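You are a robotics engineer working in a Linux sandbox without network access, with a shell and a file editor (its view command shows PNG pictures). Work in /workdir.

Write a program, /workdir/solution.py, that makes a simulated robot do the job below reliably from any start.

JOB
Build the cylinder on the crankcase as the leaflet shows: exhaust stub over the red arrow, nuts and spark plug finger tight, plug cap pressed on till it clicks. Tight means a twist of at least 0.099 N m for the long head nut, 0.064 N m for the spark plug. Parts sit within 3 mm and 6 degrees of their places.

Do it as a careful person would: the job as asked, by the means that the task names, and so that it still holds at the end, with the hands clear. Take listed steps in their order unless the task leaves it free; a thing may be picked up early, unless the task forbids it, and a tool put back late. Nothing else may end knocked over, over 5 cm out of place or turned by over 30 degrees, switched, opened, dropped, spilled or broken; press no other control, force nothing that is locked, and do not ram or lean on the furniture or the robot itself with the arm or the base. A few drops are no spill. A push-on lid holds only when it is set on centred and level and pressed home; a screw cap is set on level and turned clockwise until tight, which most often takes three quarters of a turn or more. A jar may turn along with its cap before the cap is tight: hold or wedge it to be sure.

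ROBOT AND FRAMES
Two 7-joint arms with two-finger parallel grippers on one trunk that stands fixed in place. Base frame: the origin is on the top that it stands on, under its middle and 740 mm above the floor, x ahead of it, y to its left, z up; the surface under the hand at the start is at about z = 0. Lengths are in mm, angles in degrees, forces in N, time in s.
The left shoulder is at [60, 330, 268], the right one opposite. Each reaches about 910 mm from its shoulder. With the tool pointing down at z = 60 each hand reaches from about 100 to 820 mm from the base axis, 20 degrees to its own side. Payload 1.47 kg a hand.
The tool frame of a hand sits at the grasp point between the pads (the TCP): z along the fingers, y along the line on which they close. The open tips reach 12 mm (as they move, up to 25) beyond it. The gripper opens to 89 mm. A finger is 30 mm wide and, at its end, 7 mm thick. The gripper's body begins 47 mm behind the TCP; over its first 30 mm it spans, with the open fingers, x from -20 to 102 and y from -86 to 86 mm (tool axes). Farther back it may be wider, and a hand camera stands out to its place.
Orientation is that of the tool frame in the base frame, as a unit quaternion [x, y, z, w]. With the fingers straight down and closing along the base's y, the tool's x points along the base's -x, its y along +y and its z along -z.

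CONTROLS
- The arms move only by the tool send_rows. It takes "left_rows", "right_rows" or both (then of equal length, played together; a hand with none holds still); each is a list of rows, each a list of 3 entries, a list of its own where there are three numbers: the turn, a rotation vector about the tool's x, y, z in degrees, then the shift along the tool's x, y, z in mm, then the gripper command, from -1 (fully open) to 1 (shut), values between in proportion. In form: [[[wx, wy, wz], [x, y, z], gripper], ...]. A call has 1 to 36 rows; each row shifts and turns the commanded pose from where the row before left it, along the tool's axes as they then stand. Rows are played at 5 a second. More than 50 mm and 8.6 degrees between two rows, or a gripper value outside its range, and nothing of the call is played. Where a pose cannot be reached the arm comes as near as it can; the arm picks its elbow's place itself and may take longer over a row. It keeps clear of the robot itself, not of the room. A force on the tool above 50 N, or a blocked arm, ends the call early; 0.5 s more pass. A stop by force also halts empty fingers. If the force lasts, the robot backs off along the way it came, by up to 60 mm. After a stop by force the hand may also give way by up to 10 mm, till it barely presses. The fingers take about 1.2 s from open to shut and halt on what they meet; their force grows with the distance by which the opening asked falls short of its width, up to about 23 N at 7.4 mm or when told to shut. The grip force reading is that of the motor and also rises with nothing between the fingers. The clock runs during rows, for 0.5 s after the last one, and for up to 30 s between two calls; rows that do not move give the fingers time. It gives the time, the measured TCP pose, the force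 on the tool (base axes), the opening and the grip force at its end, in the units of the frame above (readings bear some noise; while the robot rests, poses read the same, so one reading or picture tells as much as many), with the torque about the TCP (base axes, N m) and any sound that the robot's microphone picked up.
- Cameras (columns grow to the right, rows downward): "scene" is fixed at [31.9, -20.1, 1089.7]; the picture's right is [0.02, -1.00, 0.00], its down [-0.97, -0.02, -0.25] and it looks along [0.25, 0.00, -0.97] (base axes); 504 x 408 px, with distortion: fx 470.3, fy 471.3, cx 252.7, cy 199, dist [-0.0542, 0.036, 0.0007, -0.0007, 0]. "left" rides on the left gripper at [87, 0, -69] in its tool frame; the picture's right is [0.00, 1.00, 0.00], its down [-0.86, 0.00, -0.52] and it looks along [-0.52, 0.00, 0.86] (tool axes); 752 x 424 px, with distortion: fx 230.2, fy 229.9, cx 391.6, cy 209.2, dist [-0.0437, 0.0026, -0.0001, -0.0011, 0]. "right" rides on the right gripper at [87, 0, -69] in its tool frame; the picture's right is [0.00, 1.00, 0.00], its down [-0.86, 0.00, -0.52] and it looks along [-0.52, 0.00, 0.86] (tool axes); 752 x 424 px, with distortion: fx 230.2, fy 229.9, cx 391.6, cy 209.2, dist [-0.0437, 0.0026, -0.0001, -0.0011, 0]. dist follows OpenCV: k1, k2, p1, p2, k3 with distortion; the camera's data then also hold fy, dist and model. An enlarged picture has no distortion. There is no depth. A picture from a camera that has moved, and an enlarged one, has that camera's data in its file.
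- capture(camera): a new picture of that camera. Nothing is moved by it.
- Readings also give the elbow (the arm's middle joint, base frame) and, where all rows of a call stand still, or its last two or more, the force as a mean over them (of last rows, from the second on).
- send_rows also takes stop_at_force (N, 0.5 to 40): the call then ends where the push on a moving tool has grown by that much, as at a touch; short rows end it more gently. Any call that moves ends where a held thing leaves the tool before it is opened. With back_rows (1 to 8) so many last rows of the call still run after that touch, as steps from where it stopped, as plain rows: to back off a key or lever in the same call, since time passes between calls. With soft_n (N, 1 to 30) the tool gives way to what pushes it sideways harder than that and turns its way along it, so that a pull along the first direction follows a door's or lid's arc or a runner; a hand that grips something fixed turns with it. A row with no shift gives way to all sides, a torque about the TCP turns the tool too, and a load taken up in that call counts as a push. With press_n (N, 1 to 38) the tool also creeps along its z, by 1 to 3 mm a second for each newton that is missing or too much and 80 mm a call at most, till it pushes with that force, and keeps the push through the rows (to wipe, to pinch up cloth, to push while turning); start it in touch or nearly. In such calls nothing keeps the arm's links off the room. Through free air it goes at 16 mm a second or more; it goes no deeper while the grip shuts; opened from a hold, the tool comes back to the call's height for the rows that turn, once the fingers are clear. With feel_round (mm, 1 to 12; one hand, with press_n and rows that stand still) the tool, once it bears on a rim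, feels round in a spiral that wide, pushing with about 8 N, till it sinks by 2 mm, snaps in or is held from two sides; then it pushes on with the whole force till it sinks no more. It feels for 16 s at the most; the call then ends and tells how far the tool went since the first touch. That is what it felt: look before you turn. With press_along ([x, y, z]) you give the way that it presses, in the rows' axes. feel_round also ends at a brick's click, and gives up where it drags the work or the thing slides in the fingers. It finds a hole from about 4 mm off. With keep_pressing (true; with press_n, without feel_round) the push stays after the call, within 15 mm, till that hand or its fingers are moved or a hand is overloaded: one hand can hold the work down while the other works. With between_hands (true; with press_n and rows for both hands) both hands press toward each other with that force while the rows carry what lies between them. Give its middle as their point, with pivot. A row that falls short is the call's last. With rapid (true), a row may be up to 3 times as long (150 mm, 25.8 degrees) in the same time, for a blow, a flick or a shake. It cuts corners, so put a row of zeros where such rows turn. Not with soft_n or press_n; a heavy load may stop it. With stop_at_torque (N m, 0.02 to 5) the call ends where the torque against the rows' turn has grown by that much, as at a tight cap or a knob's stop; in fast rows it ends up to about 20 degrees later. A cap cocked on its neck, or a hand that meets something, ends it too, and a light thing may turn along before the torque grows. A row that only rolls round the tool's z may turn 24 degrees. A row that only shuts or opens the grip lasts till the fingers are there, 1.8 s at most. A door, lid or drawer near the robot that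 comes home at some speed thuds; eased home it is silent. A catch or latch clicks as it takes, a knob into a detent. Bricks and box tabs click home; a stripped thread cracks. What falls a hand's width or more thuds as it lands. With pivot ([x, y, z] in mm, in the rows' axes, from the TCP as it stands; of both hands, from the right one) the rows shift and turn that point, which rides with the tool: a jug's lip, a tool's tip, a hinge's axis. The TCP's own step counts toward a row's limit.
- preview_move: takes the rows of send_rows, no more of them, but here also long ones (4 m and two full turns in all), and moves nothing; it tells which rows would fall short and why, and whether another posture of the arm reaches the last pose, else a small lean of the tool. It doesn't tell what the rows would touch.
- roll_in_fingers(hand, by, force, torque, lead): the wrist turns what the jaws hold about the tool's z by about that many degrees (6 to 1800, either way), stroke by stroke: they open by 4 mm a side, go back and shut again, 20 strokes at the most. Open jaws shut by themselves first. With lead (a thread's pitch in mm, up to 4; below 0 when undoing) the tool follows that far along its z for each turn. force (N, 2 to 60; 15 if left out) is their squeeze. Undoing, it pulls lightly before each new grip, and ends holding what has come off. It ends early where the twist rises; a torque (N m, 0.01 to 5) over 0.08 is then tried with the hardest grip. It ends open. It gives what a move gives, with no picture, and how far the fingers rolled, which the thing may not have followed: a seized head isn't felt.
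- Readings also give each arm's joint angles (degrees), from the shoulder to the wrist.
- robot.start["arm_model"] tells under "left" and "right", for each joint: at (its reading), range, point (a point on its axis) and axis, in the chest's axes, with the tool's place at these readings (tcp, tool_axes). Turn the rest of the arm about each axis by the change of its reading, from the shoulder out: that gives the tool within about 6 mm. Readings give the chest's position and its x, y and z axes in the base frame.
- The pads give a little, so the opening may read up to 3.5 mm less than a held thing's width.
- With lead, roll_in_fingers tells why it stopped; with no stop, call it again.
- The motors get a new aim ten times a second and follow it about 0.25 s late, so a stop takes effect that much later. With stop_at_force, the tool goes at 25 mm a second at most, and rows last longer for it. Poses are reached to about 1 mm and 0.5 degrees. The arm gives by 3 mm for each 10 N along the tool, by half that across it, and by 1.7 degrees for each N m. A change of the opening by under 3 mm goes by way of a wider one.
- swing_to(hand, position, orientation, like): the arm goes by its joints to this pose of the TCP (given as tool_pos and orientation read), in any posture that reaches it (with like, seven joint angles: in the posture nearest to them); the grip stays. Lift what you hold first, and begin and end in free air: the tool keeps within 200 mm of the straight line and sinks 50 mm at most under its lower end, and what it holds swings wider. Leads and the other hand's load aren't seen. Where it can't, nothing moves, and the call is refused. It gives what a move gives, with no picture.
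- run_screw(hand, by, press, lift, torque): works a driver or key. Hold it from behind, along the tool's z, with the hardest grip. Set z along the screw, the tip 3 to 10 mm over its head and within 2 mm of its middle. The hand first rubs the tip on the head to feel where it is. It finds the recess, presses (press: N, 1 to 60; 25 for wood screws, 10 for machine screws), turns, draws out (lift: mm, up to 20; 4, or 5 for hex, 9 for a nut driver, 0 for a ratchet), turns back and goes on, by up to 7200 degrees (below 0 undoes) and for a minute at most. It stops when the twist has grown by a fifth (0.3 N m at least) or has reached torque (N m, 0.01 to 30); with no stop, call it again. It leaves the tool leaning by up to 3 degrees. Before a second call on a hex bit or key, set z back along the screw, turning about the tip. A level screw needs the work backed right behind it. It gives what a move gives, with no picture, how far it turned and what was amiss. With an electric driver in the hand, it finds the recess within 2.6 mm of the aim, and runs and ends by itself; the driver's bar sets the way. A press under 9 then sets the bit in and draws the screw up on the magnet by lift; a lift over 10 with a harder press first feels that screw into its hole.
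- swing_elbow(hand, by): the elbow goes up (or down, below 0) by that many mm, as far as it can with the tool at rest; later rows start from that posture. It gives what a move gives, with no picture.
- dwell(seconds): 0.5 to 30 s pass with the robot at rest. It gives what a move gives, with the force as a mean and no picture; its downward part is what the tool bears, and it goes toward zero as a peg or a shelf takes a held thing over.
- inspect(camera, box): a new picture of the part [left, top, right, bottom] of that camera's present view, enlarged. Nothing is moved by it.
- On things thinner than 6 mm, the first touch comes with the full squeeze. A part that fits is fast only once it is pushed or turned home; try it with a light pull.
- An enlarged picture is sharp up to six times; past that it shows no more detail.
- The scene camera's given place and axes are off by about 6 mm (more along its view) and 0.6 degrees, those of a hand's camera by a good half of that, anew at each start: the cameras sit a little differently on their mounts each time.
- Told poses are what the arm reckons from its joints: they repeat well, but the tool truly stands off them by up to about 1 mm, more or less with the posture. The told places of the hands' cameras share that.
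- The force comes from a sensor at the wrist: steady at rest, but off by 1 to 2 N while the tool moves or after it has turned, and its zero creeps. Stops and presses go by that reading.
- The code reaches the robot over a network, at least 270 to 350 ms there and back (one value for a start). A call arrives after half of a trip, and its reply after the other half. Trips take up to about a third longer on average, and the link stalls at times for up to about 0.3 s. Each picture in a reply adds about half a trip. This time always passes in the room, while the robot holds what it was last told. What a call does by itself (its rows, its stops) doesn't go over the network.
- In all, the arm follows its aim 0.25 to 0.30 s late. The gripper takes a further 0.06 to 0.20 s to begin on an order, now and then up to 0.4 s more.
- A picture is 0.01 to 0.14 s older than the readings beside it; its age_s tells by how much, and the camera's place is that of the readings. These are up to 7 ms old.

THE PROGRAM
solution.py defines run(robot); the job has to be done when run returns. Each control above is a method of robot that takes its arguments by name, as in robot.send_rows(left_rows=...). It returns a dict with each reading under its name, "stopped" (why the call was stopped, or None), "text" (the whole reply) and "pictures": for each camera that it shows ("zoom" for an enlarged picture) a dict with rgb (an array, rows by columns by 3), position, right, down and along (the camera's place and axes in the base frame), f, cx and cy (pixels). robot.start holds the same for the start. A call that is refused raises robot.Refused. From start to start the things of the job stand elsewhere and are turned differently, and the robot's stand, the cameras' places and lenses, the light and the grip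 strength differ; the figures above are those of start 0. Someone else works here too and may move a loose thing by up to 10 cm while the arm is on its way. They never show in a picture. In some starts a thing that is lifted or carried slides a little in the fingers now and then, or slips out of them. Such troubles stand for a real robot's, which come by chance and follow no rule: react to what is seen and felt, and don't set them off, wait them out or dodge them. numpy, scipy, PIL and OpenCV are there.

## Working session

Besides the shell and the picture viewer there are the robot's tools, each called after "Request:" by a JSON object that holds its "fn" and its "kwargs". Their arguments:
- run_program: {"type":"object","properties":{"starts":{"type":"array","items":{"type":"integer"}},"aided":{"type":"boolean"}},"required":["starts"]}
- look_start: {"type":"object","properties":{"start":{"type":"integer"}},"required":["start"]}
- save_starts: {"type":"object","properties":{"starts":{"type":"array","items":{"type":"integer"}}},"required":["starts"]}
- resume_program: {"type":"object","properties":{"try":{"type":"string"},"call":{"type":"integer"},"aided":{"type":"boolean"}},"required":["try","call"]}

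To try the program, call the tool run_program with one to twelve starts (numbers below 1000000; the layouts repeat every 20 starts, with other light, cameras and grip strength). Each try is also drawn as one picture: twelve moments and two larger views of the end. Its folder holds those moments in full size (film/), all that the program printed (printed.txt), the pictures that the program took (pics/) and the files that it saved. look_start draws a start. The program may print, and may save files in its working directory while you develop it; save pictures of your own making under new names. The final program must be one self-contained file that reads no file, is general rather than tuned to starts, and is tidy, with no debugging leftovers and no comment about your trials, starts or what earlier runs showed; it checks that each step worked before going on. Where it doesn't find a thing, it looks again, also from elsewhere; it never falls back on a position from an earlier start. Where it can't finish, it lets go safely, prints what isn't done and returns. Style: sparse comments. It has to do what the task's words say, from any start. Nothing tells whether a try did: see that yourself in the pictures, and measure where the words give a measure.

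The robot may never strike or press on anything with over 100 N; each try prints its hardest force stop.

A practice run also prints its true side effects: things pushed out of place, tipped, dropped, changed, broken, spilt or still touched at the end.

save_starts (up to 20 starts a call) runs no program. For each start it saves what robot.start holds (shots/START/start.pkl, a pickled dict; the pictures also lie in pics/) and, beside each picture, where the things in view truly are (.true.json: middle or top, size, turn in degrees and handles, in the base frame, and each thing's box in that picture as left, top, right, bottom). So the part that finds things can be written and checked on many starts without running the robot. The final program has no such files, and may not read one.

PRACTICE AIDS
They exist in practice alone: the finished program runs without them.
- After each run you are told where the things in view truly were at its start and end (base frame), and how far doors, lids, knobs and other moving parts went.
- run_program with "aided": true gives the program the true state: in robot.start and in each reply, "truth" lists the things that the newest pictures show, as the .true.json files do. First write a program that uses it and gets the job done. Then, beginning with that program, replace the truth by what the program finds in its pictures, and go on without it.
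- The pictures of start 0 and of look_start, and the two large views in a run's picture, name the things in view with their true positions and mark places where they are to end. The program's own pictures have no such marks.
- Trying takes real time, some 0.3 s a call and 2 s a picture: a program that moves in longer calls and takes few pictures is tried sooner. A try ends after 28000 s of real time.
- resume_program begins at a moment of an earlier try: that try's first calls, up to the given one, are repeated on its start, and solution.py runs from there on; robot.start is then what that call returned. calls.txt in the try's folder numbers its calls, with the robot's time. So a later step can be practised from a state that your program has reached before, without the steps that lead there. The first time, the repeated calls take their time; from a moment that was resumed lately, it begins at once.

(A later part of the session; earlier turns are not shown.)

```bash
cd /workdir && cat src/30_vision.py src/40_arm.py
```

```text
# Pictures, and fitting shapes to their edges.

class View:
    def __init__(self, picture, mount, cover, balance):
        self.rgb, self.balance = picture['rgb'].astype(np.float32), balance
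        self.f, self.centre = picture['f'], np.array([picture['cx'], picture['cy']])
        self.told = camera_pose(picture)
        self.camera = self.told @ mount
        self.cover = cover
        self.soft = cv2.GaussianBlur(np.sqrt(self.rgb + 12) * 20, (0, 0), 0.9)
        self.layers = {}

    @property
    def eye(self):
        return self.camera[:3, 3]

    def project(self, points):
        local = (points - self.eye) @ self.camera[:3, :3]
        return self.f * local[..., :2] / np.maximum(local[..., 2:], 1) + self.centre

    def ray(self, pixels):
        flat = (np.asarray(pixels, float) - self.centre) / self.f
        return unit(flat @ self.camera[:3, :2].T + self.camera[:3, 2])

    def on_level(self, pixels, height):
        ray = self.ray(pixels)
        return self.eye + ray * (height - self.eye[2]) / np.minimum(ray[..., 2:], -0.01)

    def scale(self, point):
        return self.f / max((point - self.eye) @ self.camera[:3, 2], 1)

    def holds(self, pixels, margin=4):
        return ((pixels > margin) & (pixels < np.array(self.rgb.shape[1::-1]) - margin)).all(-1)

    @cached_property
    def cues(self):
        r, g, b = cv2.GaussianBlur(np.float32(self.rgb * self.balance + 3), (0, 0), 0.8).transpose(2, 0, 1)
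        usual_r, usual_b = (cv2.medianBlur(np.uint8(c.clip(1, 255)), 61) for c in (r, b))
        glare = ramp(self.rgb[..., 1], 225, 245) * ramp(self.rgb[..., 1] - self.rgb[..., 2], 30, 50)
        return {'red': ramp(g / r, 0.6, 0.45) * ramp(b / g, 0.6, 0.75) * ramp(r, 25, 45),
                'copper': ramp(g / r, 0.68, 0.6) * ramp(b / g, 0.78, 0.68) * ramp(r, 60, 100),
                'brass': (ramp((b - 1.5 * g) / r, -0.755, -0.855) * ramp(g / r, 1.1, 1.0)
                          * ramp(b / g, 0.85, 0.7) * ramp(r, 25, 45)).clip(glare),
                'green': ramp(g / r, 1.0, 1.12) * ramp(g, 20, 35),
                'dark': ramp(np.maximum(r, g) / usual_r, 0.65, 0.4),
                'pale': ramp(b / r, 0.65, 0.8) * ramp(g / r, 1.25, 1.1) * ramp(b / usual_b, 1.15, 1.5),
                'paper': b / 255}

    def mask(self, shape, margin=0):
        mask = np.zeros(self.rgb.shape[:2], np.uint8)
        for corners, _, _ in shape.solids:
            if ((corners - self.eye) @ self.camera[:3, 2]).min() > 5:
                cv2.fillConvexPoly(mask, cv2.convexHull(np.int32(self.project(corners).round())), 1)
        return cv2.dilate(mask, np.ones((2 * int(margin) + 1,) * 2, np.uint8)) > 0

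    def spots(self, cue, size, height, known):
        """Places at that height where a patch of the cue stands alone, the clearest first."""
        grid = lattice(np.arange(0, 680, 2), np.arange(-640, 640, 2), [height])[:, :, 0]
        pixels = self.project(grid)
        plan = sample(self.cues[cue] * ~self.mask(known + self.cover, 3), pixels) * self.holds(pixels)
        sigma = size / 6
        response = cv2.GaussianBlur(plan, (0, 0), sigma) - (1.8 if size < 50 else 1.1) * cv2.GaussianBlur(plan, (0, 0), 2.5 * sigma)
        window = np.ones((2 * int(2 * sigma) + 1,) * 2)
        peaks = (response == cv2.dilate(response, window)) & (response > 0.015)
        return grid[peaks][np.argsort(-response[peaks])]

    @cached_property
    def directions(self):
        """Edge directions as doubled angles, of even strength."""
        gy, gx = np.gradient(self.soft, axis=(0, 1))
        xx, yy, xy = (gx * gx).sum(2), (gy * gy).sum(2), (gx * gy).sum(2)
        return cv2.GaussianBlur(np.dstack([xx - yy, 2 * xy]) / (xx + yy + 30)[..., None], (0, 0), 1)

    def support(self, pixels, across, spread):
        """How clear an edge of the right direction lies within spread of each pixel."""
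        spread = max(1, round(spread))
        if spread not in self.layers:
            disc = cv2.getStructuringElement(cv2.MORPH_ELLIPSE, (2 * spread - 1,) * 2)
            layers = [np.float32(ramp(self.directions @ way, 0.25, 0.85)) for way in ring(1, 8)]
            self.layers[spread] = np.stack([cv2.GaussianBlur(cv2.dilate(layer, disc), (0, 0), 0.3 + spread / 3)
                                            for layer in layers])
        layer = np.round(np.arctan2(across[:, 1], across[:, 0]) * 8 / np.pi).astype(int) % 8
        inside = self.holds(pixels, 1)
        column, row = np.moveaxis(np.int32(pixels + 0.5), -1, 0) * inside
        return self.layers[spread][layer, row, column] * inside

    def outline(self, shape, T):
        step = 2.0 ** round(np.log2(5 / self.scale(T[:3, 3])))
        points, tangents = shape.outline(apply(inv(T), self.eye), step)
        points, tangents = apply(T, points), tangents @ T[:3, :3].T
        seen_length = np.linalg.norm(np.cross(tangents, unit(points - self.eye)), axis=1).cumsum()
        even = np.diff(np.floor(seen_length), prepend=0) > 0
        points, tangents = points[even], tangents[even]
        shows = self.holds(self.project(points))
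        shows[shows] = ~self.cover.hides(points[shows], self.eye)
        points, tangents = points[shows], tangents[shows]
        pixels = self.project(points)
        along = unit(self.project(points + 0.1 * tangents) - pixels)
        return points, pixels, along, along[:, ::-1] * [1, -1], shows.sum() / max(len(shows), 1)

    def edge_offsets(self, pixels, along, across, reach):
        """For each pixel, the way across to the likeliest edge, and whether there is one."""
        s = np.arange(-reach - 2, reach + 3)
        grid = pixels[:, None] + across[:, None] * s[:, None]
        strip = sum(sample(self.soft, grid + along[:, None] * t) for t in (-2, -1, 0, 1, 2)) / 5
        slope = np.linalg.norm(strip[:, 2:] - strip[:, :-2], axis=2) / 2
        before, here, after = slope[:, :-2], slope[:, 1:-1], slope[:, 2:]
        peak = (here >= before) & (here > after) & (here > 2.5)
        merit = peak * here / (here + 10) * np.exp(-(s[2:-2] / reach) ** 2)
        best = np.arange(len(pixels)), merit.argmax(1)
        bend = np.minimum(before + after - 2 * here, -1e-6)[best]
        return s[2:-2][best[1]] + np.clip((before - after)[best] / (2 * bend), -1, 1), peak[best]


def camera_pose(picture):
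    T = pose(picture['position'])
    axes = np.array([picture['right'], picture['down'], picture['along']]).T
    T[:3, :3] = Rotation.from_matrix(axes).as_matrix()
    return T


def white_balance(rgb):
    r, g, b = rgb.transpose(2, 0, 1)
    wood = (b < 0.75 * r) & (b > 0.45 * g) & (g > 0.65 * r) & (g < r)
    return np.array([150, 118, 78]) / np.median(rgb[wood], 0) if wood.any() else np.ones(3)


def sample(image, pixels):
    return cv2.remap(image, pixels.astype(np.float32), None, cv2.INTER_LINEAR,
                     borderMode=cv2.BORDER_REPLICATE)


FLAT = (50, 50, 0.001, 0.001, 0.001, 30)
UPRIGHT = (50, 50, 50, 0.001, 0.001, 30)
FREE = (50, 50, 50, 30, 30, 30)


def refine(view, shape, T, slack=FLAT, reach=2.5, axes=np.eye(3), prior=None):
    """Fits the pose to edges within reach; slack is its freedom along and about the axes."""
    prior = T if prior is None else prior
    stiffness = np.kron(np.eye(2), axes.T) / np.array(slack)[:, None]
    widest = max(3, reach * view.scale(T[:3, 3]))
    for width in np.r_[np.geomspace(widest, 3, 6), 3]:
        points, pixels, along, across, _ = view.outline(shape, T)
        if len(points) < 10:
            break
        offsets, found = view.edge_offsets(pixels, along, across, int(width))
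        edge = pixels + across * offsets[:, None]
        plane = unit(np.cross(view.ray(edge), view.ray(edge + along)))
        plane *= view.f / np.linalg.norm(points - view.eye, axis=1)[:, None]
        local = apply(inv(T), points)
        for spread in (width, width / 2, width / 4):
            points = apply(T, local)
            miss = ((points - view.eye) * plane).sum(1)
            weight = found / np.sqrt(1 + (miss / spread) ** 2) / (1 + width / 2)
            J = np.c_[plane, np.radians(np.cross(points - T[:3, 3], plane))]
            drift = np.r_[(T - prior)[:3, 3], turn_of(T @ inv(prior))]
            step = -np.linalg.lstsq(np.vstack([J * weight[:, None], stiffness]),
                                    np.r_[miss * weight, stiffness @ drift], rcond=None)[0]
            T = placed(pose(turn=step[3:]) @ T, T[:3, 3] + step[:3])
    return T


def match(view, shape, T):
    """The share of the shape's edges that the picture bears out."""
    points, pixels, along, across, shown = view.outline(shape, T)
    if len(points) < 15:
        return 0.0
    offsets, found = view.edge_offsets(pixels, along, across, 4)
    c, s = sample(view.directions, pixels[None])[0].T
    aligned = c * (across[:, 0] ** 2 - across[:, 1] ** 2) + 2 * s * across.prod(1) > 0.7 * np.hypot(c, s)
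    close = np.abs(offsets) < 1.0 + 0.08 * view.scale(T[:3, 3])
    return float((found & close & aligned).mean() * min(1, shown / 0.3))


def sweep(view, shape, T, span, step, axes=(X, Y)):
    """The best place for the shape on a grid round T, with its score."""
    points, _, _, across, shown = view.outline(shape, T)
    if len(points) < 10:
        return 0.0, T
    keep = np.unique(np.linspace(0, len(points) - 1, 250).astype(int))
    points, across = points[keep], across[keep]
    line = np.arange(-int(span / step), int(span / step) + 1) * step
    moves = (line[:, None, None] * axes[0] + line[None, :, None] * axes[1]).reshape(-1, 3)
    support = view.support(view.project(points + moves[:, None]), across, 0.6 * step * view.scale(T[:3, 3]))
    score = support.mean(1) * min(1, shown / 0.3)
    return float(score.max()), shifted(T, moves[score.argmax()])


def locate(view, shape, guesses, span, step, slack=FLAT, tries=3):
    swept = sorted((sweep(view, shape, T, span, step) for T in guesses), key=lambda found: -found[0])
    fits = [refine(view, shape, T, slack, 1.5 * step) for _, T in swept[:tries]]
    return best_of((match(view, shape, T), T) for T in fits)


def crossing(views, points):
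    """Where the views' lines of sight to their points meet."""
    rays = [unit(point - view.eye) for view, point in zip(views, points)]
    across = [np.eye(3) - np.outer(ray, ray) for ray in rays]
    return np.linalg.solve(sum(across), sum(A @ view.eye for A, view in zip(across, views)))


def find_leaflet(views, case):
    """The pose of the middle of the leaflet's lower edge, from its pale margin."""
    slope = np.array([0.5, 0, 0.866])
    rim = [(y * Y, slope) for y in range(-200, 201, 10)]
    rim += [(side * 210 * Y + up * slope, -side * Y) for side in (1, -1) for up in range(4, 50, 5)]
    inside, outside = (np.array([7 * Z + point + way * inward for point, inward in rim]) for way in (3, -4))

    def contrast(T):
        total = 0
        for view in views:
            pixels = view.project(apply(T, [inside, outside]))
            paper, table = sample(view.cues['paper'], pixels)
            total += np.clip(paper - table, -0.2, 0.2) @ view.holds(pixels).all(0)
        return total

    T = pose(case[:3, 3] + 230 * X)
    for lines in ((range(-110, 120, 4), [0], range(-12, 13, 2)), ([0], range(-250, 251, 4), [0]),
                  (range(-4, 5, 2), range(-6, 7, 3), np.arange(-1.5, 2, 0.5))):
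        tries = [T @ pose([x, y, 0], Z * yaw) for x, y, yaw in lattice(*lines).reshape(-1, 3)]
        T = max(tries, key=contrast)
    return T


def reconcile(views, fits):
    """The camera's seat on its mount and the crankcase's pose that make the fits agree."""
    marks = np.vstack([np.c_[STUDS, np.full(4, STUD_TOP)], np.c_[2 * STUDS, np.full(4, PLATE_TOP)]])
    seen = [apply(inv(view.camera) @ T, marks) for view, T in zip(views, fits)]

    def unpack(x):
        return pose(x[:3], x[3:6]), pose([x[6], x[7], 0], Z * x[8])

    def misses(x):
        mount, case = unpack(x)
        gaps = [apply(view.told @ mount, local) - apply(case, marks) for view, local in zip(views, seen)]
        return np.r_[np.ravel(gaps), x[:3] / 8, x[3:6]]

    result = least_squares(misses, np.r_[np.zeros(6), fits[0][:2, 3], heading(fits[0][:3, 0])])
    return *unpack(result.x), np.abs(result.fun[:-6]).max()


def calibrate(views, case):
    def redness(T):
        arrow = apply(T, [[[*ARROW.mean(0), PLATE_TOP]]])
        return sum(sample(view.cues['red'], view.project(arrow)).item() for view in views)

    for span, step, depths in (16, 2, range(-8, 9, 4)), (4, 1, (-3, 0, 3)), (2, 0.5, (-1.5, 0, 1.5)):
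        guesses = [shifted(case, Z * depth) for depth in depths]
        mount, case, miss = reconcile(views, [locate(view, CRANKCASE, guesses, span, step, FREE)[1] for view in views])
        for view in views:
            view.camera = view.told @ mount
        case = max((case @ spin(Z, yaw) for yaw in range(0, 360, 90)), key=redness)
    return mount, case, miss


# The arms.

OPEN, WRIST = 88.8, 247.0


def tip_reach(gap):
    return np.sqrt(55 ** 2 - (gap / 2 - 9) ** 2) - 30


@lru_cache(None)
def hand_boxes(gap):
    """The finger boxes and the body boxes of a hand, in its tool frame."""
    y, tip = gap / 2, tip_reach(gap)
    knuckle_y = np.interp(gap, [0, 45, OPEN], [53, 73, 87])
    knuckle_z = np.interp(gap, [0, 45, OPEN], [-34, -44, -60])
    side = [(-15, 15, y, y + 7, tip - 38, tip), (-8, 8, y + 7, y + 13.5, tip - 50, tip - 8),
            (-14, 14, y + 2, y + 20, -50, tip - 38), (-8, 8, y + 13, y + 36, -70, tip - 50),
            (-8, 8, 40, knuckle_y, -90, knuckle_z)]
    both = [b for s in side for b in (s, (s[0], s[1], -s[3], -s[2], s[4], s[5]))]
    return both[:4], both[4:] + [(-25, 25, -51, 51, -80, -46), (-37, 37, -51, 51, -190, -80),
                                 (-58, -30, -20, 20, -120, -78), (74, 114, -14, 14, -102, -61),
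                                 (30, 90, -6, 6, -120, -82)]


@lru_cache(None)
def hand_shape(gap):
    fingers, body = hand_boxes(gap)
    return sum((box(*b).plain() for b in fingers + body[:7]), Shape())


@lru_cache(None)
def hand_points(gap, step=4):
    def skin(limits, spacing):
        low, high = np.array(limits[::2]), np.array(limits[1::2])
        grid = lattice(*(np.linspace(a, b, int((b - a) / spacing) + 2) for a, b in zip(low, high)))
        return grid[((grid == low) | (grid == high)).any(-1)]

    fingers, body = hand_boxes(gap)
    return np.vstack([skin(b, step) for b in fingers]), np.vstack([skin(b, step + 8) for b in body])


class Trouble(Exception):
    """A step did not go as planned."""


class Missing(Exception):
    """A part is nowhere to be seen."""


class Arm:
    def __init__(self, robot, side):
        self.robot, self.side = robot, side
        start = robot.start
        model = start['arm_model'][side]
        chest = pose(start['chest position'])
        chest[:3, :3] = np.array(start['chest axes']).T
        self.heard_click = False
        self.read(start)
        self.aim, self.grip = self.tool, -1.0
        self.zero, self.limits = np.array(model['at']), np.array(model['range']).T
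        self.pivots = apply(chest, model['point'])
        self.axes = unit(np.array(model['axis']) @ chest[:3, :3].T)
        self.zero_tool = placed(self.tool, apply(chest, model['tcp']))
        self.shoulder = self.pivots[0]
        self.outward = np.sign(self.shoulder[1])
        self.lens = start['pictures'][side]
        self.camera = inv(self.tool) @ camera_pose(self.lens)
        self.mount, self.balance = np.eye(4), np.ones(3)
        self.case = self.load = self.held = self.width = None
        self.way_out = ()
        self.lookout = hand_down([390, self.outward * 210, 400], 0)
        self.beside = hand_down([200, self.outward * 550, 480], self.outward * 30)
        self.behind = hand_down([-220, self.outward * 525, 540], self.outward * 145)

    def read(self, reply):
        self.tool = pose(reply[self.side + '_tool_pos'])
        self.tool[:3, :3] = Rotation.from_quat(reply[self.side + '_orientation']).as_matrix()
        self.gap = reply[self.side + '_finger_gap']
        self.force = np.array(reply.get(self.side + '_mean force', reply[self.side + '_wrist_force']))
        self.joints = np.array(reply[self.side + '_joint angles'])
        self.reply = reply
        self.heard_click |= any(line.startswith('heard') and ('snap' in line or 'click' in line)
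                                for line in reply['text'].splitlines())
        return reply

    @property
    def place(self):
        return self.tool[:3, 3]

    @property
    def wound(self):
        """How far the last joint is turned clockwise, seen along the fingers."""
        return self.joints[6] * np.sign(self.axes[6] @ self.zero_tool[:3, 2])

    def forward(self, joints):
        T, pivots, axes = np.eye(4), [], []
        turns = Rotation.from_rotvec(self.axes * np.radians(joints - self.zero)[:, None]).as_matrix()
        for R, pivot, axis in zip(turns, self.pivots, self.axes):
            pivots.append(apply(T, pivot))
            axes.append(T[:3, :3] @ axis)
            T = T @ np.vstack([np.c_[R, pivot - R @ pivot], [0, 0, 0, 1]])
        return T @ self.zero_tool, np.array(pivots), np.array(axes)

    def posture(self, T, margin=1):
        """Joint angles for T with the elbow up, or None if that is out of easy reach."""
        wrist = apply(T, -WRIST * Z) - self.shoulder
        joints = np.array([heading(wrist) * self.axes[0, 2], -10, 0, 130, 0, 60, 0])
        now, _, axes = self.forward(joints)
        joints[6] = np.degrees(np.arctan2(np.cross(now[:3, 0], T[:3, 0]) @ axes[6], now[:3, 0] @ T[:3, 0]))
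        for _ in range(30):
            now, pivots, axes = self.forward(joints)
            miss = np.r_[(T - now)[:3, 3], 200 * np.radians(turn_of(T @ inv(now)))]
            if norm(miss) < 0.3:
                joints[6] = wrap(joints[6])
                spare = np.minimum(joints - self.limits[0], self.limits[1] - joints)
                spare = np.r_[spare, joints[3] - 32, joints[5] - 2]
                return joints if (spare > margin * np.array([10, 10, 10, 4, 10, 10, 14, 10, 10])).all() else None
            J = np.vstack([np.cross(axes, now[:3, 3] - pivots).T, 200 * axes.T])
            J[:, 2] = 0
            step = np.degrees(np.linalg.solve(J.T @ J + 20 * np.eye(7), J.T @ miss))
            joints += step * min(1, 20 / np.abs(step).max())
        return None

    def limbs(self, joints):
        """Points along the middle of the forearm and the wrist."""
        T, pivots, _ = self.forward(joints)
        knots = [pivots[3], pivots[5], apply(T, -WRIST * Z), apply(T, -190 * Z)]
        return np.vstack([np.linspace(a, b, 6) for a, b in zip(knots, knots[1:])])

    def polar(self, T):
        """Radius, height and bearing about the shoulder; the wrist's bearing, its roll and its lean."""
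        out = T[:3, 3] - self.shoulder
        upright = pointed(T, -Z)
        away = heading(apply(T, -WRIST * Z) - self.shoulder)
        return np.r_[norm(out[:2]), out[2], heading(out), away, wrap(heading(upright[:3, 0]) - away),
                     turn_of(T @ inv(upright))]

    def roll(self, T):
        return self.polar(T)[4]

    def arc(self, A, B):
        """Poses from A to B round the shoulder, rolling the way that the wrist can."""
        a, b = self.polar(A), self.polar(B)
        turn = np.hypot((b - a)[3:5].sum(), norm((b - a)[5:]))
        length = np.hypot(norm((b - a)[:2]), max(a[0], b[0]) * np.radians(b[2] - a[2]))
        return [pose(self.shoulder + apply(spin(Z, q[2]), [q[0], 0, q[1]]), q[5:]) @ hand_down(0, q[3] + q[4])
                for q in np.linspace(a, b, int(max(length / 44, turn / 8.2)) + 2)]

    def rows(self, poses, step=45):
        way = stepped([self.aim, *poses], step, 8.4)
        changes = [inv(A) @ B for A, B in zip(way, way[1:])]
        return [self.row(turn_of(change), change[:3, 3]) for change in changes]

    def row(self, turn=(0, 0, 0), shift=(0, 0, 0)):
        return [[float(v) for v in turn], [float(v) for v in shift], self.grip]

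    def send(self, rows, **options):
        """Plays the rows; tells whether they ran to their end."""
        for k in range(0, len(rows), 36):
            reply = self.read(self.robot.send_rows(**{self.side + '_rows': rows[k:k + 36]}, **options))
            for turn, shift, _ in rows[k:k + 36]:
                self.aim = self.aim @ pose(shift, turn)
            distance, angle = apart(self.aim, self.tool)
            if reply['stopped'] or 'press_n' in options or distance > 6 or angle > 3:
                self.aim = self.tool
                return False
        return True

    def move(self, *poses, step=45):
        if not self.send(self.rows(poses + poses[-1:], step)):
            raise Trouble(f'the {self.side} arm did not get there ({self.reply["stopped"] or "out of reach"})')

    def feel(self, *poses, force):
        """Moves gently; tells whether it got there without a touch."""
        return self.send(self.rows(poses, 4.9), stop_at_force=force)

    def withdraw(self):
        self.move(*self.way_out, step=20)
        self.way_out = ()

    def holding(self):
        return abs(self.gap - self.width) < 3.5

    def check_hold(self):
        if not self.holding():
            raise Trouble(f'the {self.load.kind.name} slipped from the fingers')

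    def set_opening(self, gap):
        self.grip = float(np.clip(1 - 2 * gap / OPEN, -1, 1))

    def open_to(self, gap):
        self.set_opening(gap)
        self.send([self.row()] * 2)

    def swing(self, T):
        self.read(self.robot.swing_to(hand=self.side, position=T[:3, 3].tolist(),
                                      orientation=Rotation.from_matrix(T[:3, :3]).as_quat().tolist(),
                                      like=self.posture(T).tolist()))
        self.aim = self.tool

    def picture(self, frame=(140, 0, 640, 282)):
        zoom = self.robot.inspect(camera=self.side, box=[int(round(v)) for v in frame])['pictures']['zoom']
        self.tool = camera_pose(zoom) @ inv(self.camera)
        return View(zoom, self.mount, hand_shape(round(self.gap)).at(self.tool), self.balance)

    def look(self, point, radius):
        """An enlarged picture of what lies within radius of the point."""
        local = apply(inv(self.tool @ self.camera @ self.mount), point)
        depth = max(local[2], 20)
        flat = local[:2] / depth
        size = np.array(self.lens['rgb'].shape[1::-1])
        share = self.lens['f'] * radius / depth * np.hypot(1, flat[1]) / size[1]
        half = size * np.clip(share, 1 / 12, 1 / 2)
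        flat *= 1 + self.lens['dist'][0] * min(flat @ flat, 4)
        middle = np.clip(self.lens['f'] * flat + [self.lens['cx'], self.lens['cy']], half, size - half)
        return self.picture(np.r_[middle - half, middle + half])
```

```bash
cd /workdir && cat src/50_parts.py src/60_scene.py src/70_plan.py
```

```text
# The kinds of parts: how each looks, is held and goes on.

Grip = namedtuple('Grip', 'hand width opening cost use')
Pinch = namedtuple('Pinch', 'offset heights width openings turns')
Lying = namedtuple('Lying', 'height tilts station width')
Thread = namedtuple('Thread', 'strokes torque')
Fitting = namedtuple('Fitting', 'mouth through end force')


def pinching(point, facing, lean, width, aside=None):
    """The tool pose with the fingertips at the point; leaning pads hold nearer their low corner."""
    aside = np.sign(lean) * (aside or 3 + 0.22 * abs(lean))
    return hand_down(point, facing, lean) @ pose([aside, 0, -tip_reach(width)])


class Kind:
    """fitting gives the heights of the part's foot where it meets its guide, is on it and is let go."""

    def __init__(self, name, shape, cue, period, places, level, fitting, pinch, lying=None):
        self.name, self.shape, self.cue, self.period = name, shape, cue, period
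        self.seats = [pose([x, y, level]) for x, y in places]
        self.fitting, self.pinch, self.lying = fitting, pinch, lying
        corners = shape.corners()
        self.height = round(corners[:, 2].max() + corners[:, 2].min(), 1)
        self.middle = Z * self.height / 2
        self.girth = np.linalg.norm(corners[:, :2], axis=1).max()
        self.radius = np.linalg.norm(corners - self.middle, axis=1).max()
        self.large = self.girth > 30
        self.reversible = self.height < 21
        self.likely = 0.65 if self.height < 2 else 0.45
        section = cv2.approxPolyDP(cv2.convexHull(np.float32(corners[:, :2])), 0.5, True)[:, 0].astype(float)
        self.hull = prism(section, 0, self.height).plain()
        rim = np.vstack([np.linspace(a, b, int(norm(b - a) / 12) + 1, endpoint=False)
                         for a, b in zip(section, np.roll(section, -1, 0))])
        self.skin = np.vstack([np.c_[rim, np.full(len(rim), z)] for z in np.linspace(0, self.height, 4)])

    def slack(self, slack):
        return slack if self.period else slack[:5] + (0.001,)

    def centred(self, T, centre):
        return placed(T, centre) @ pose(-self.middle)

    def attitudes(self):
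        """The ways in which it may rest, as (turns, height of its middle)."""
        period = 90 if self.period == 360 else self.period
        yield [spin(Z, yaw) for yaw in np.arange(0, period or 1, 7.5 if self.large else 15)], self.height / 2
        if self.lying:
            yaws = range(0, 180, 15) if self.reversible else range(0, 360, 10)
            for tilt in self.lying.tilts:
                yield ([spin(Z, yaw) @ spin(X, tilt) for yaw in yaws],
                       self.lying.height + max(0, np.cos(np.radians(tilt))) * self.height / 3)

    def lies(self, T):
        return self.lying is not None and tilt_of(T) > 35

    def grips(self, T):
        """Ways to hold it at T: fit for its seat, to stand it up, or only to shift it."""
        return self.lying_grips(T) if self.lies(T) else self.standing_grips()

    def standing_grips(self):
        offset, heights, width, openings, turns = self.pinch
        for lean in (0, 20, -20, -30, 35, -37, 45) if self.lying else (0, 10, -10, 20, -20):
            use = 'stand' if lean and self.lying else 'fit'
            for turn, side, height, opening in lattice(turns if use == 'fit' else ROUND, (90, -90) if offset else [0],
                                                       heights, openings).reshape(-1, 4):
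                hand = spin(Z, turn) @ pinching([offset, 0, height], side, lean, width)
                cost = (4 * heights.index(height) + 3 * openings.index(opening) + 8 * (turn not in turns)
                        + (40 + abs(lean) / 5) * bool(lean))
                yield Grip(hand, width, opening, cost, use)

    def lying_grips(self, T):
        width, station = self.lying.width, self.lying.station - self.height / 2
        for end, depth, spare in lattice((1, -1), (7.5, 5.5, 4.3), (14, 7)).reshape(-1, 3):
            axis, below = end * T[:3, 2], apply(T, self.middle) - depth * Z
            cost = (7.5 - depth) * 2 + (14 - spare) / 2
            uses = [('shift', lean) for lean in (0, 18, -18, 35)]
            if end > 0 or self.reversible:
                uses += [('stand', lean) for lean in (-20, -25, -30, -35, 50, 60, 67)]
            for use, lean in uses:
                along = station * (use == 'stand' if self.reversible else end)
                along += depth / np.tan(np.radians(2 * abs(lean))) if lean else 0
                hand = pinching(below + along * axis, heading(axis) + 180 * (lean > 0), lean, width, 15)
                yield Grip(inv(T) @ hand, width, width + spare, cost + 5 * (lean > 0) + 60 * (use == 'shift'), use)
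            for lean in (0, 20, -20, 35) if abs(axis[2]) < 0.2 else ():
                hand = pinching(below, heading(axis) + 90, lean, self.height)
                yield Grip(inv(T) @ hand, self.height, self.height + spare, cost + 65 + abs(lean) / 5, 'shift')


class Part:
    def __init__(self, kind, T):
        self.kind, self.pose, self.tries = kind, T, 0

    @property
    def centre(self):
        return apply(self.pose, self.kind.middle)


MIDDLE, ROUND = [(0, 0)], range(0, 360, 15)
dowel = Kind('dowel', DOWEL, 'dark', 0, STUDS[:2], 65, Fitting(STUD_TOP, 160, 104, 6),
             Pinch(0, (4, 7), 10.8, (24, 17), ROUND), Lying(5.4, [90], 9, 10.8))
base_gasket = Kind('base gasket', BASE_GASKET, 'green', 90, MIDDLE, 72, Fitting(STUD_TOP, 150, 121, 3),
                   Pinch(0, (-4.5, -2, 0), 80, (OPEN,), range(0, 360, 90)))
barrel = Kind('barrel', BARREL, 'pale', 360, MIDDLE, 73, Fitting(STUD_TOP, 75.5, 71, 12),
              Pinch(30, (44,), 30, (42, 37), range(0, 360, 90)))
head_gasket = Kind('head gasket', HEAD_GASKET, 'copper', 90, MIDDLE, 139, Fitting(STUD_TOP, 155, 144, 3),
                   Pinch(0, (-4.5, -2, 0), 62, (74, 68), range(0, 360, 90)))
head = Kind('head', HEAD, 'pale', 180, MIDDLE, 140, Fitting(STUD_TOP, 142.5, 138.5, 10),
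            Pinch(29, (14.5,), 28, (38, 34), (0, 180)))
washer = Kind('washer', WASHER, 'pale', 0, STUDS, 164, Fitting(STUD_TOP, 172, 168.5, 3),
              Pinch(0, (-4, -2, 0), 16, (28, 22), ROUND))
nut = Kind('nut', NUT, 'brass', 60, STUDS, 165.6, Fitting(STUD_TOP, 174.7, 169, 7),
           Pinch(0, (6, 11), 12.8, (27, 20), range(0, 360, 60)), Lying(6.4, [90], 14, 14.4))
plug = Kind('spark plug', PLUG, 'pale', 60, MIDDLE, 141, Fitting(152, 150, 144, 7),
            Pinch(0, (32,), 12, (28, 20), ROUND), Lying(9, [99, 74], 24, 22.5))
cap = Kind('plug cap', CAP, 'red', 0, MIDDLE, 168.5, Fitting(205, 175, 166, 6),
           Pinch(0, (24,), 19.6, (35, 28), ROUND), Lying(10, [90, 68], 31, 19.6))
STEPS = dowel, base_gasket, barrel, head_gasket, head, washer, nut, plug, cap
THREADS = {nut: Thread(6, 0.15), plug: Thread(5, 0.09)}


# What is known of the work place.

SURE, LIKELY = 0.72, 0.5


class Scene:
    def __init__(self, case):
        self.case = case
        self.ground = TABLE + (BOARD + PLATE).at(case).plain()
        self.engine = CASTING.at(case).plain()
        self.leaflet = Shape()
        self.parts, self.done, self.failed = [], [], []

    def missing(self, kind):
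        return len(kind.seats) - self.done.count(kind) - len(self.loose(kind))

    def loose(self, kind):
        return [part for part in self.parts if part.kind is kind]

    def things(self, without=None):
        fixed = ROBOT.plain() + HOLDERS.at(self.case).plain() + self.engine + self.leaflet
        return sum((part.kind.hull.at(part.pose) for part in self.parts if part is not without), fixed)

    def add(self, kind, seat):
        self.done.append(kind)
        self.engine += kind.shape.at(self.case @ seat).plain()

    def levels(self, point, radius):
        line = np.arange(-radius, radius + 1, 3)
        return np.unique(self.ground.tops(point[:2] + lattice(line, line).reshape(-1, 2)))

    def free_spots(self, part):
        """Flat places with room round them, the best first."""
        things, spots = self.things(part), []
        for point in apply(self.case, lattice(range(-60, 160, 35), range(-360, 361, 30), [BOARD_TOP])).reshape(-1, 3):
            room = things.clearance(point[None] + 3 * Z, 120) - part.kind.radius
            handy = ROBOT.clearance(point[None], 200) == 200
            if room > 12 and handy and len(self.levels(point, part.kind.girth + 12)) == 1:
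                spots.append((norm(point - part.centre) / 15 - min(room, 45), point))
        chosen = []
        for _, point in sorted(spots, key=lambda spot: spot[0]):
            if all(norm(point - other) > 55 for other in chosen):
                chosen.append(point)
        return chosen[:10]

    def rested(self, view, kind, T):
        """Fits a standing part anew, on the surface that it most likely stands on."""
        free = refine(view, kind.shape, T, kind.slack(UPRIGHT if kind.lying else FREE), 1.5)
        centre = apply(free, kind.middle)
        distance = norm(centre - view.eye)
        if tilt_of(free) < (1 + distance / 200) * (1 if kind.large else 3):
            for level in sorted(self.levels(centre, kind.girth + 12), key=lambda z: abs(z - free[2, 3])):
                point = view.on_level(view.project(centre), level + kind.height / 2)
                near = abs(level - free[2, 3]) < 2 + 0.6 * distance / kind.radius
                if near and level in self.levels(point, kind.girth * 0.7):
                    return refine(view, kind.shape, kind.centred(pointed(free), point), kind.slack(FLAT), 1)
        return free

    def fitted(self, view, kind, guesses, span):
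        step = 2.5 if kind.large and span > 10 else 1.5
        shape = FINS if kind is barrel else kind.shape
        slack = kind.slack(FREE if kind.large else FLAT) if tilt_of(guesses[0]) < 35 else FLAT
        _, T = locate(view, shape, guesses, span, step, slack)
        if kind is barrel:
            T = max((T @ spin(Z, yaw) for yaw in range(0, 360, 90)), key=lambda U: stub_shows(view, U))
        if kind.lies(T):
            fits = [refine(view, kind.shape, T @ spin(Z, roll), kind.slack((4, 4, 4, 8, 8, 8)), 2, T[:3, :3])
                    for roll in range(0, kind.period or 1, 20)]
        else:
            fits = [self.rested(view, kind, T)]
        return best_of((match(view, kind.shape, T) * colour_match(view, kind, T), T) for T in fits)

    def recognise(self, view, kind, point, guess=None):
        """How well a part of this kind fits the picture near the point, and its pose."""
        best = (0.0, None) if guess is None else self.fitted(view, kind, [guess], 7)
        pixel = view.project(point)
        for turns, height in kind.attitudes():
            if best[0] < SURE:
                level = self.levels(view.on_level(pixel, 5 + height), 0)[0]
                centre = view.on_level(pixel, level + height)
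                guesses = [kind.centred(turn, centre) for turn in turns]
                best = best_of([best, self.fitted(view, kind, guesses, 5 + 0.4 * kind.radius)])
        return best

    def scan(self, wide, look):
        """Notes the missing parts that show in the wide view; look enlarges a place."""
        zooms, tried = [], []
        for kind in 2 * (base_gasket, head_gasket, head, barrel) + 2 * (cap, nut, plug, washer, dowel):
            if self.missing(kind) <= 0:
                continue
            size = 2 * kind.girth if kind.large else 1.5 * kind.girth + 0.2 * kind.height
            spots = wide.spots(kind.cue, size, BOARD_TOP + 0.7 * kind.height, self.things() + PLATE.at(self.case))
            spots = [point for point in spots if abs(point[1] - wide.eye[1]) < 0.68 * wide.eye[2]
                     and not any(other is kind and norm(point - place) < 8 for other, place in tried)]
            for point in spots[:self.missing(kind) + 3]:
                if self.missing(kind) <= 0 or any(norm(point - part.centre) < 10 for part in self.parts):
                    continue
                view = next((view for view in zooms
                             if view.holds(view.project(point), (kind.radius + 8) * view.scale(point))), None)
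                if view is None:
                    view = look(point, kind.radius + 25)
                    view.cover += self.engine
                    zooms.append(view)
                tried.append((kind, point))
                score, T = self.recognise(view, kind, point)
                if score > kind.likely and self.things().clearance(apply(T, kind.middle)[None]) > 0:
                    self.parts.append(Part(kind, T))


def colour_match(view, kind, T):
    shape, scale, open_view = kind.shape.at(T), view.scale(T[:3, 3]), ~view.mask(view.cover, 4)
    inside = view.mask(shape) & open_view
    around = view.mask(shape, 4 * scale) & ~view.mask(shape, scale) & open_view
    if not inside.any() or not around.any():
        return 0.0
    if kind.cue == 'dark':
        # A shadow is dark too, but has no crisp rim.
        rim = np.vstack(cv2.findContours(np.uint8(inside), cv2.RETR_EXTERNAL, cv2.CHAIN_APPROX_NONE)[0])
        out = unit(rim - rim.mean(0)) * 1.5 * scale
        rise = (sample(view.soft, rim + out) - sample(view.soft, rim - out)).mean(-1)
        return ramp((rise > 22).mean(), 0.4, 0.75)
    cue = view.cues[kind.cue]
    return 1.0 if kind.cue == 'pale' else ramp(cue[inside].mean() - cue[around].mean(), 0.05, 0.25)


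def stub_shows(view, T):
    """Above zero where the barrel's bright stub shows as T has it, below zero where it is lacking."""
    crown = apply(T, lattice(range(-59, -52), range(-6, 7, 2), [41]).reshape(-1, 3))
    shows = view.holds(view.project(crown)) & ~(FINS.at(T) + view.cover).hides(crown, view.eye)
    _, pixels, _, across, _ = view.outline(FINS.plain() + STUB, T)
    if not shows.any() or not len(pixels):
        return 0.0
    beside = crown[shows] + np.array([0, -28, 28])[:, None, None] * T[:3, 1]
    blue = sample(view.cues['paper'], view.project(beside)).mean(1)
    edged = ramp(view.support(pixels, across, view.scale(crown[0])).mean(), 0.15, 0.5)
    return (2 * ramp(blue[0] / blue[1:].max(), 1.15, 1.7) + edged - 1) * ramp(shows.mean(), 0, 0.5)


# Choosing grasps and ways.

ABOVE_ALL = 88.0
Plan = namedtuple('Plan', 'cost arm grip way goal')


def way_in(T, gap):
    """From above all loose things down to T, at last along the fingers."""
    rise = max(ABOVE_ALL - apply(T, np.vstack(hand_points(gap, 10)))[:, 2].min(), 50)
    steep = -T[2, 2]
    back = rise / steep if steep > 0.68 else 45
    return shifted(T, Z * (rise - back * steep)) @ pose(-Z * back), T @ pose(-Z * back), T


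def risk(scene, things, arm, grip, way):
    """Zero for a way with room to spare; endless for one that collides or is out of reach."""
    fingers, body = hand_points(grip.opening)
    pads, knuckles = (apply(way[-1], points) for points in hand_points(grip.width))
    floor, side, bulk = scene.ground.clearance(pads), things.clearance(pads), scene.ground.clearance(knuckles)
    for T in stepped(way[::-1], 18, 90):
        side = min(side, things.clearance(apply(T, fingers), 6))
        bulk = min(bulk, things.clearance(apply(T, body)))
        if floor < -0.3 or side < 0.7 or bulk < 2:
            return np.inf
    for T in way[0], way[-1]:
        joints = arm.posture(T)
        if joints is None or (MAST + scene.engine + scene.leaflet).clearance(arm.limbs(joints), 60) < 55:
            return np.inf
    local = apply(inv(scene.case), knuckles)
    beyond = np.abs(local[local[:, 2] < 150, 1]).max(initial=440) - 440
    return 10 * max(0, 1 - floor) + 4 * max(0, 5 - side) + 15 - bulk + beyond / 2


def effort(arm, A, B):
    roll = arm.roll(B)
    return abs(roll - arm.roll(A)) / 40 + max(0, abs(roll) - 135) / 5


def seat_for(scene, arm, kind, seat, held, start):
    """The easiest of the turns in which the held part may go on its seat."""
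    body, options = hand_points(kind.pinch.width)[1], []
    for yaw in range(0, 360, kind.period if kind.large else 15):
        goal = arm.case @ seat @ spin(Z, yaw)
        T = placed(goal, [*goal[:2, 3], kind.fitting.end]) @ inv(held)
        if kind not in THREADS or arm.roll(T) > -30:
            crowding = 0 if kind.large else 3 * (6 - scene.engine.clearance(apply(T, body), 6))
            options.append((effort(arm, start, T) + crowding, goal, T))
    options.sort(key=lambda option: option[0])
    return next(((cost, goal) for cost, goal, T in options if arm.posture(T) is not None), (np.inf, None))


def spot_for(scene, things, arm, part, grip, spots):
    """Where and how to put the part down, so that it can be taken better."""
    best, start = (np.inf, None), part.pose @ grip.hand
    if grip.use == 'shift':
        attitude = part.pose
    else:
        attitude = spin(X, 180 * (grip.hand[2, 2] > 0))
    attitude = part.kind.centred(attitude, 0)
    foot = apply(attitude, part.kind.shape.corners())[:, 2].min()
    pads, body = (apply(attitude @ grip.hand, points)[:, 2].min() for points in hand_points(grip.width))
    drop = max(0, foot - pads + 1, foot - body + 5)
    if drop > (12 if part.kind.reversible else 3) or (not part.kind.reversible and attitude[2, 2] < -0.9):
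        return best
    for rank, spot in enumerate(spots):
        goals = [pose(spot + Z * (drop - foot), Z * yaw) @ attitude for yaw in range(0, 360, 30)]
        if grip.use == 'shift':
            costs = [abs(wrap(heading(T[:3, 2]) - heading(spot - arm.shoulder))) / 5 for T in goals]
        else:
            costs = [effort(arm, start, T @ grip.hand) for T in goals]
        for k in np.argsort(costs):
            cost = costs[k] + rank + drop
            if cost < best[0]:
                cost += risk(scene, things, arm, grip, way_in(goals[k] @ grip.hand, grip.opening)) / 2
                best = min(best, (cost, goals[k]), key=lambda option: option[0])
        if best[0] < np.inf:
            break
    return best


def plan_grasp(scene, arms, active, part, seat):
    things, options, places = scene.things(part), [], {}
    for grip in part.kind.grips(part.pose):
        T = part.pose @ grip.hand
        for arm in arms:
            cost = effort(arm, arm.aim, T) if arm is active else effort(arm, arm.lookout, T) + 14
            cost += max(0, -arm.outward * T[1, 3] - 120) / 8
            cost += 25 * sum(side == arm.side and np.all(np.less(apart(T, other), (15, 20)))
                             for side, other in scene.failed)
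            options.append((cost + grip.cost, arm, grip, T))
    best, spots = Plan(np.inf, *[None] * 4), None
    for cost, arm, grip, T in sorted(options, key=lambda option: option[0]):
        if cost + (5 if grip.use == 'fit' else 15) >= best.cost:
            continue
        way = way_in(T, grip.opening)
        cost += risk(scene, things, arm, grip, way)
        if cost >= best.cost:
            continue
        if grip.use == 'fit':
            more, goal = seat_for(scene, arm, part.kind, seat, inv(grip.hand), T)
        else:
            key = arm.side, grip.use, round(grip.hand[2, 2], 2), round(abs(grip.hand[2, 3] - part.kind.height / 2))
            if places.get(key) == np.inf:
                continue
            spots = spots or scene.free_spots(part)
            more, goal = spot_for(scene, things, arm, part, grip, spots)
            places[key] = more
        if cost + more < best.cost:
            best = Plan(cost + more, arm, grip, way, goal)
    if best.arm is None:
        raise Trouble(f'no hand can get at the {part.kind.name}')
    return best


def route(scene, arm, goal):
    """The lowest clear way from where the hand is to the goal."""
    things = scene.things()
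    points = np.vstack(hand_points(round(arm.gap), 10) + hand_points(round(OPEN * (1 - arm.grip) / 2), 10))
    if arm.load:
        points = np.vstack([points, apply(arm.held, arm.load.kind.skin)])
    ends = [(T[:3, 3], things.clearance(apply(T, points))) for T in (arm.aim, goal)]

    def raised(T, floor, pull):
        inward = unit([330 - T[0, 3], arm.outward * 100 - T[1, 3], 0])
        return shifted(T, Z * max(0, floor - apply(T, points)[:, 2].min()) + pull * inward)

    def shortfall(T):
        need = min(15, *(room - 1 + 0.1 * norm(T[:3, 3] - place) for place, room in ends))
        return need - things.clearance(apply(T, points))

    fallback = 9, None
    for pulls in (0, 0), (0, 90), (90, 0), (90, 90), (170, 170):
        for floor in ABOVE_ALL, 140, scene.engine.bounds[:, 1, 2].max() + 20, 270:
            arc = arm.arc(raised(arm.aim, floor, pulls[0]), raised(goal, floor, pulls[1]))
            arc = [raised(T, floor, 0) for T in arc]
            worst = 0
            for T in stepped([arm.aim, *arc, goal], 23, 9):
                worst = max(worst, shortfall(T))
                if worst >= fallback[0]:
                    break
            if worst < fallback[0] and all(arm.posture(T, 0) is not None for T in arc[::3] + arc[-1:]):
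                fallback = worst, [arc[0], *arc, arc[-1], goal]
                if worst <= 0:
                    return fallback[1]
    if fallback[1] is None:
        raise Trouble(f'there is no clear way for the {arm.side} arm')
    return fallback[1]
```

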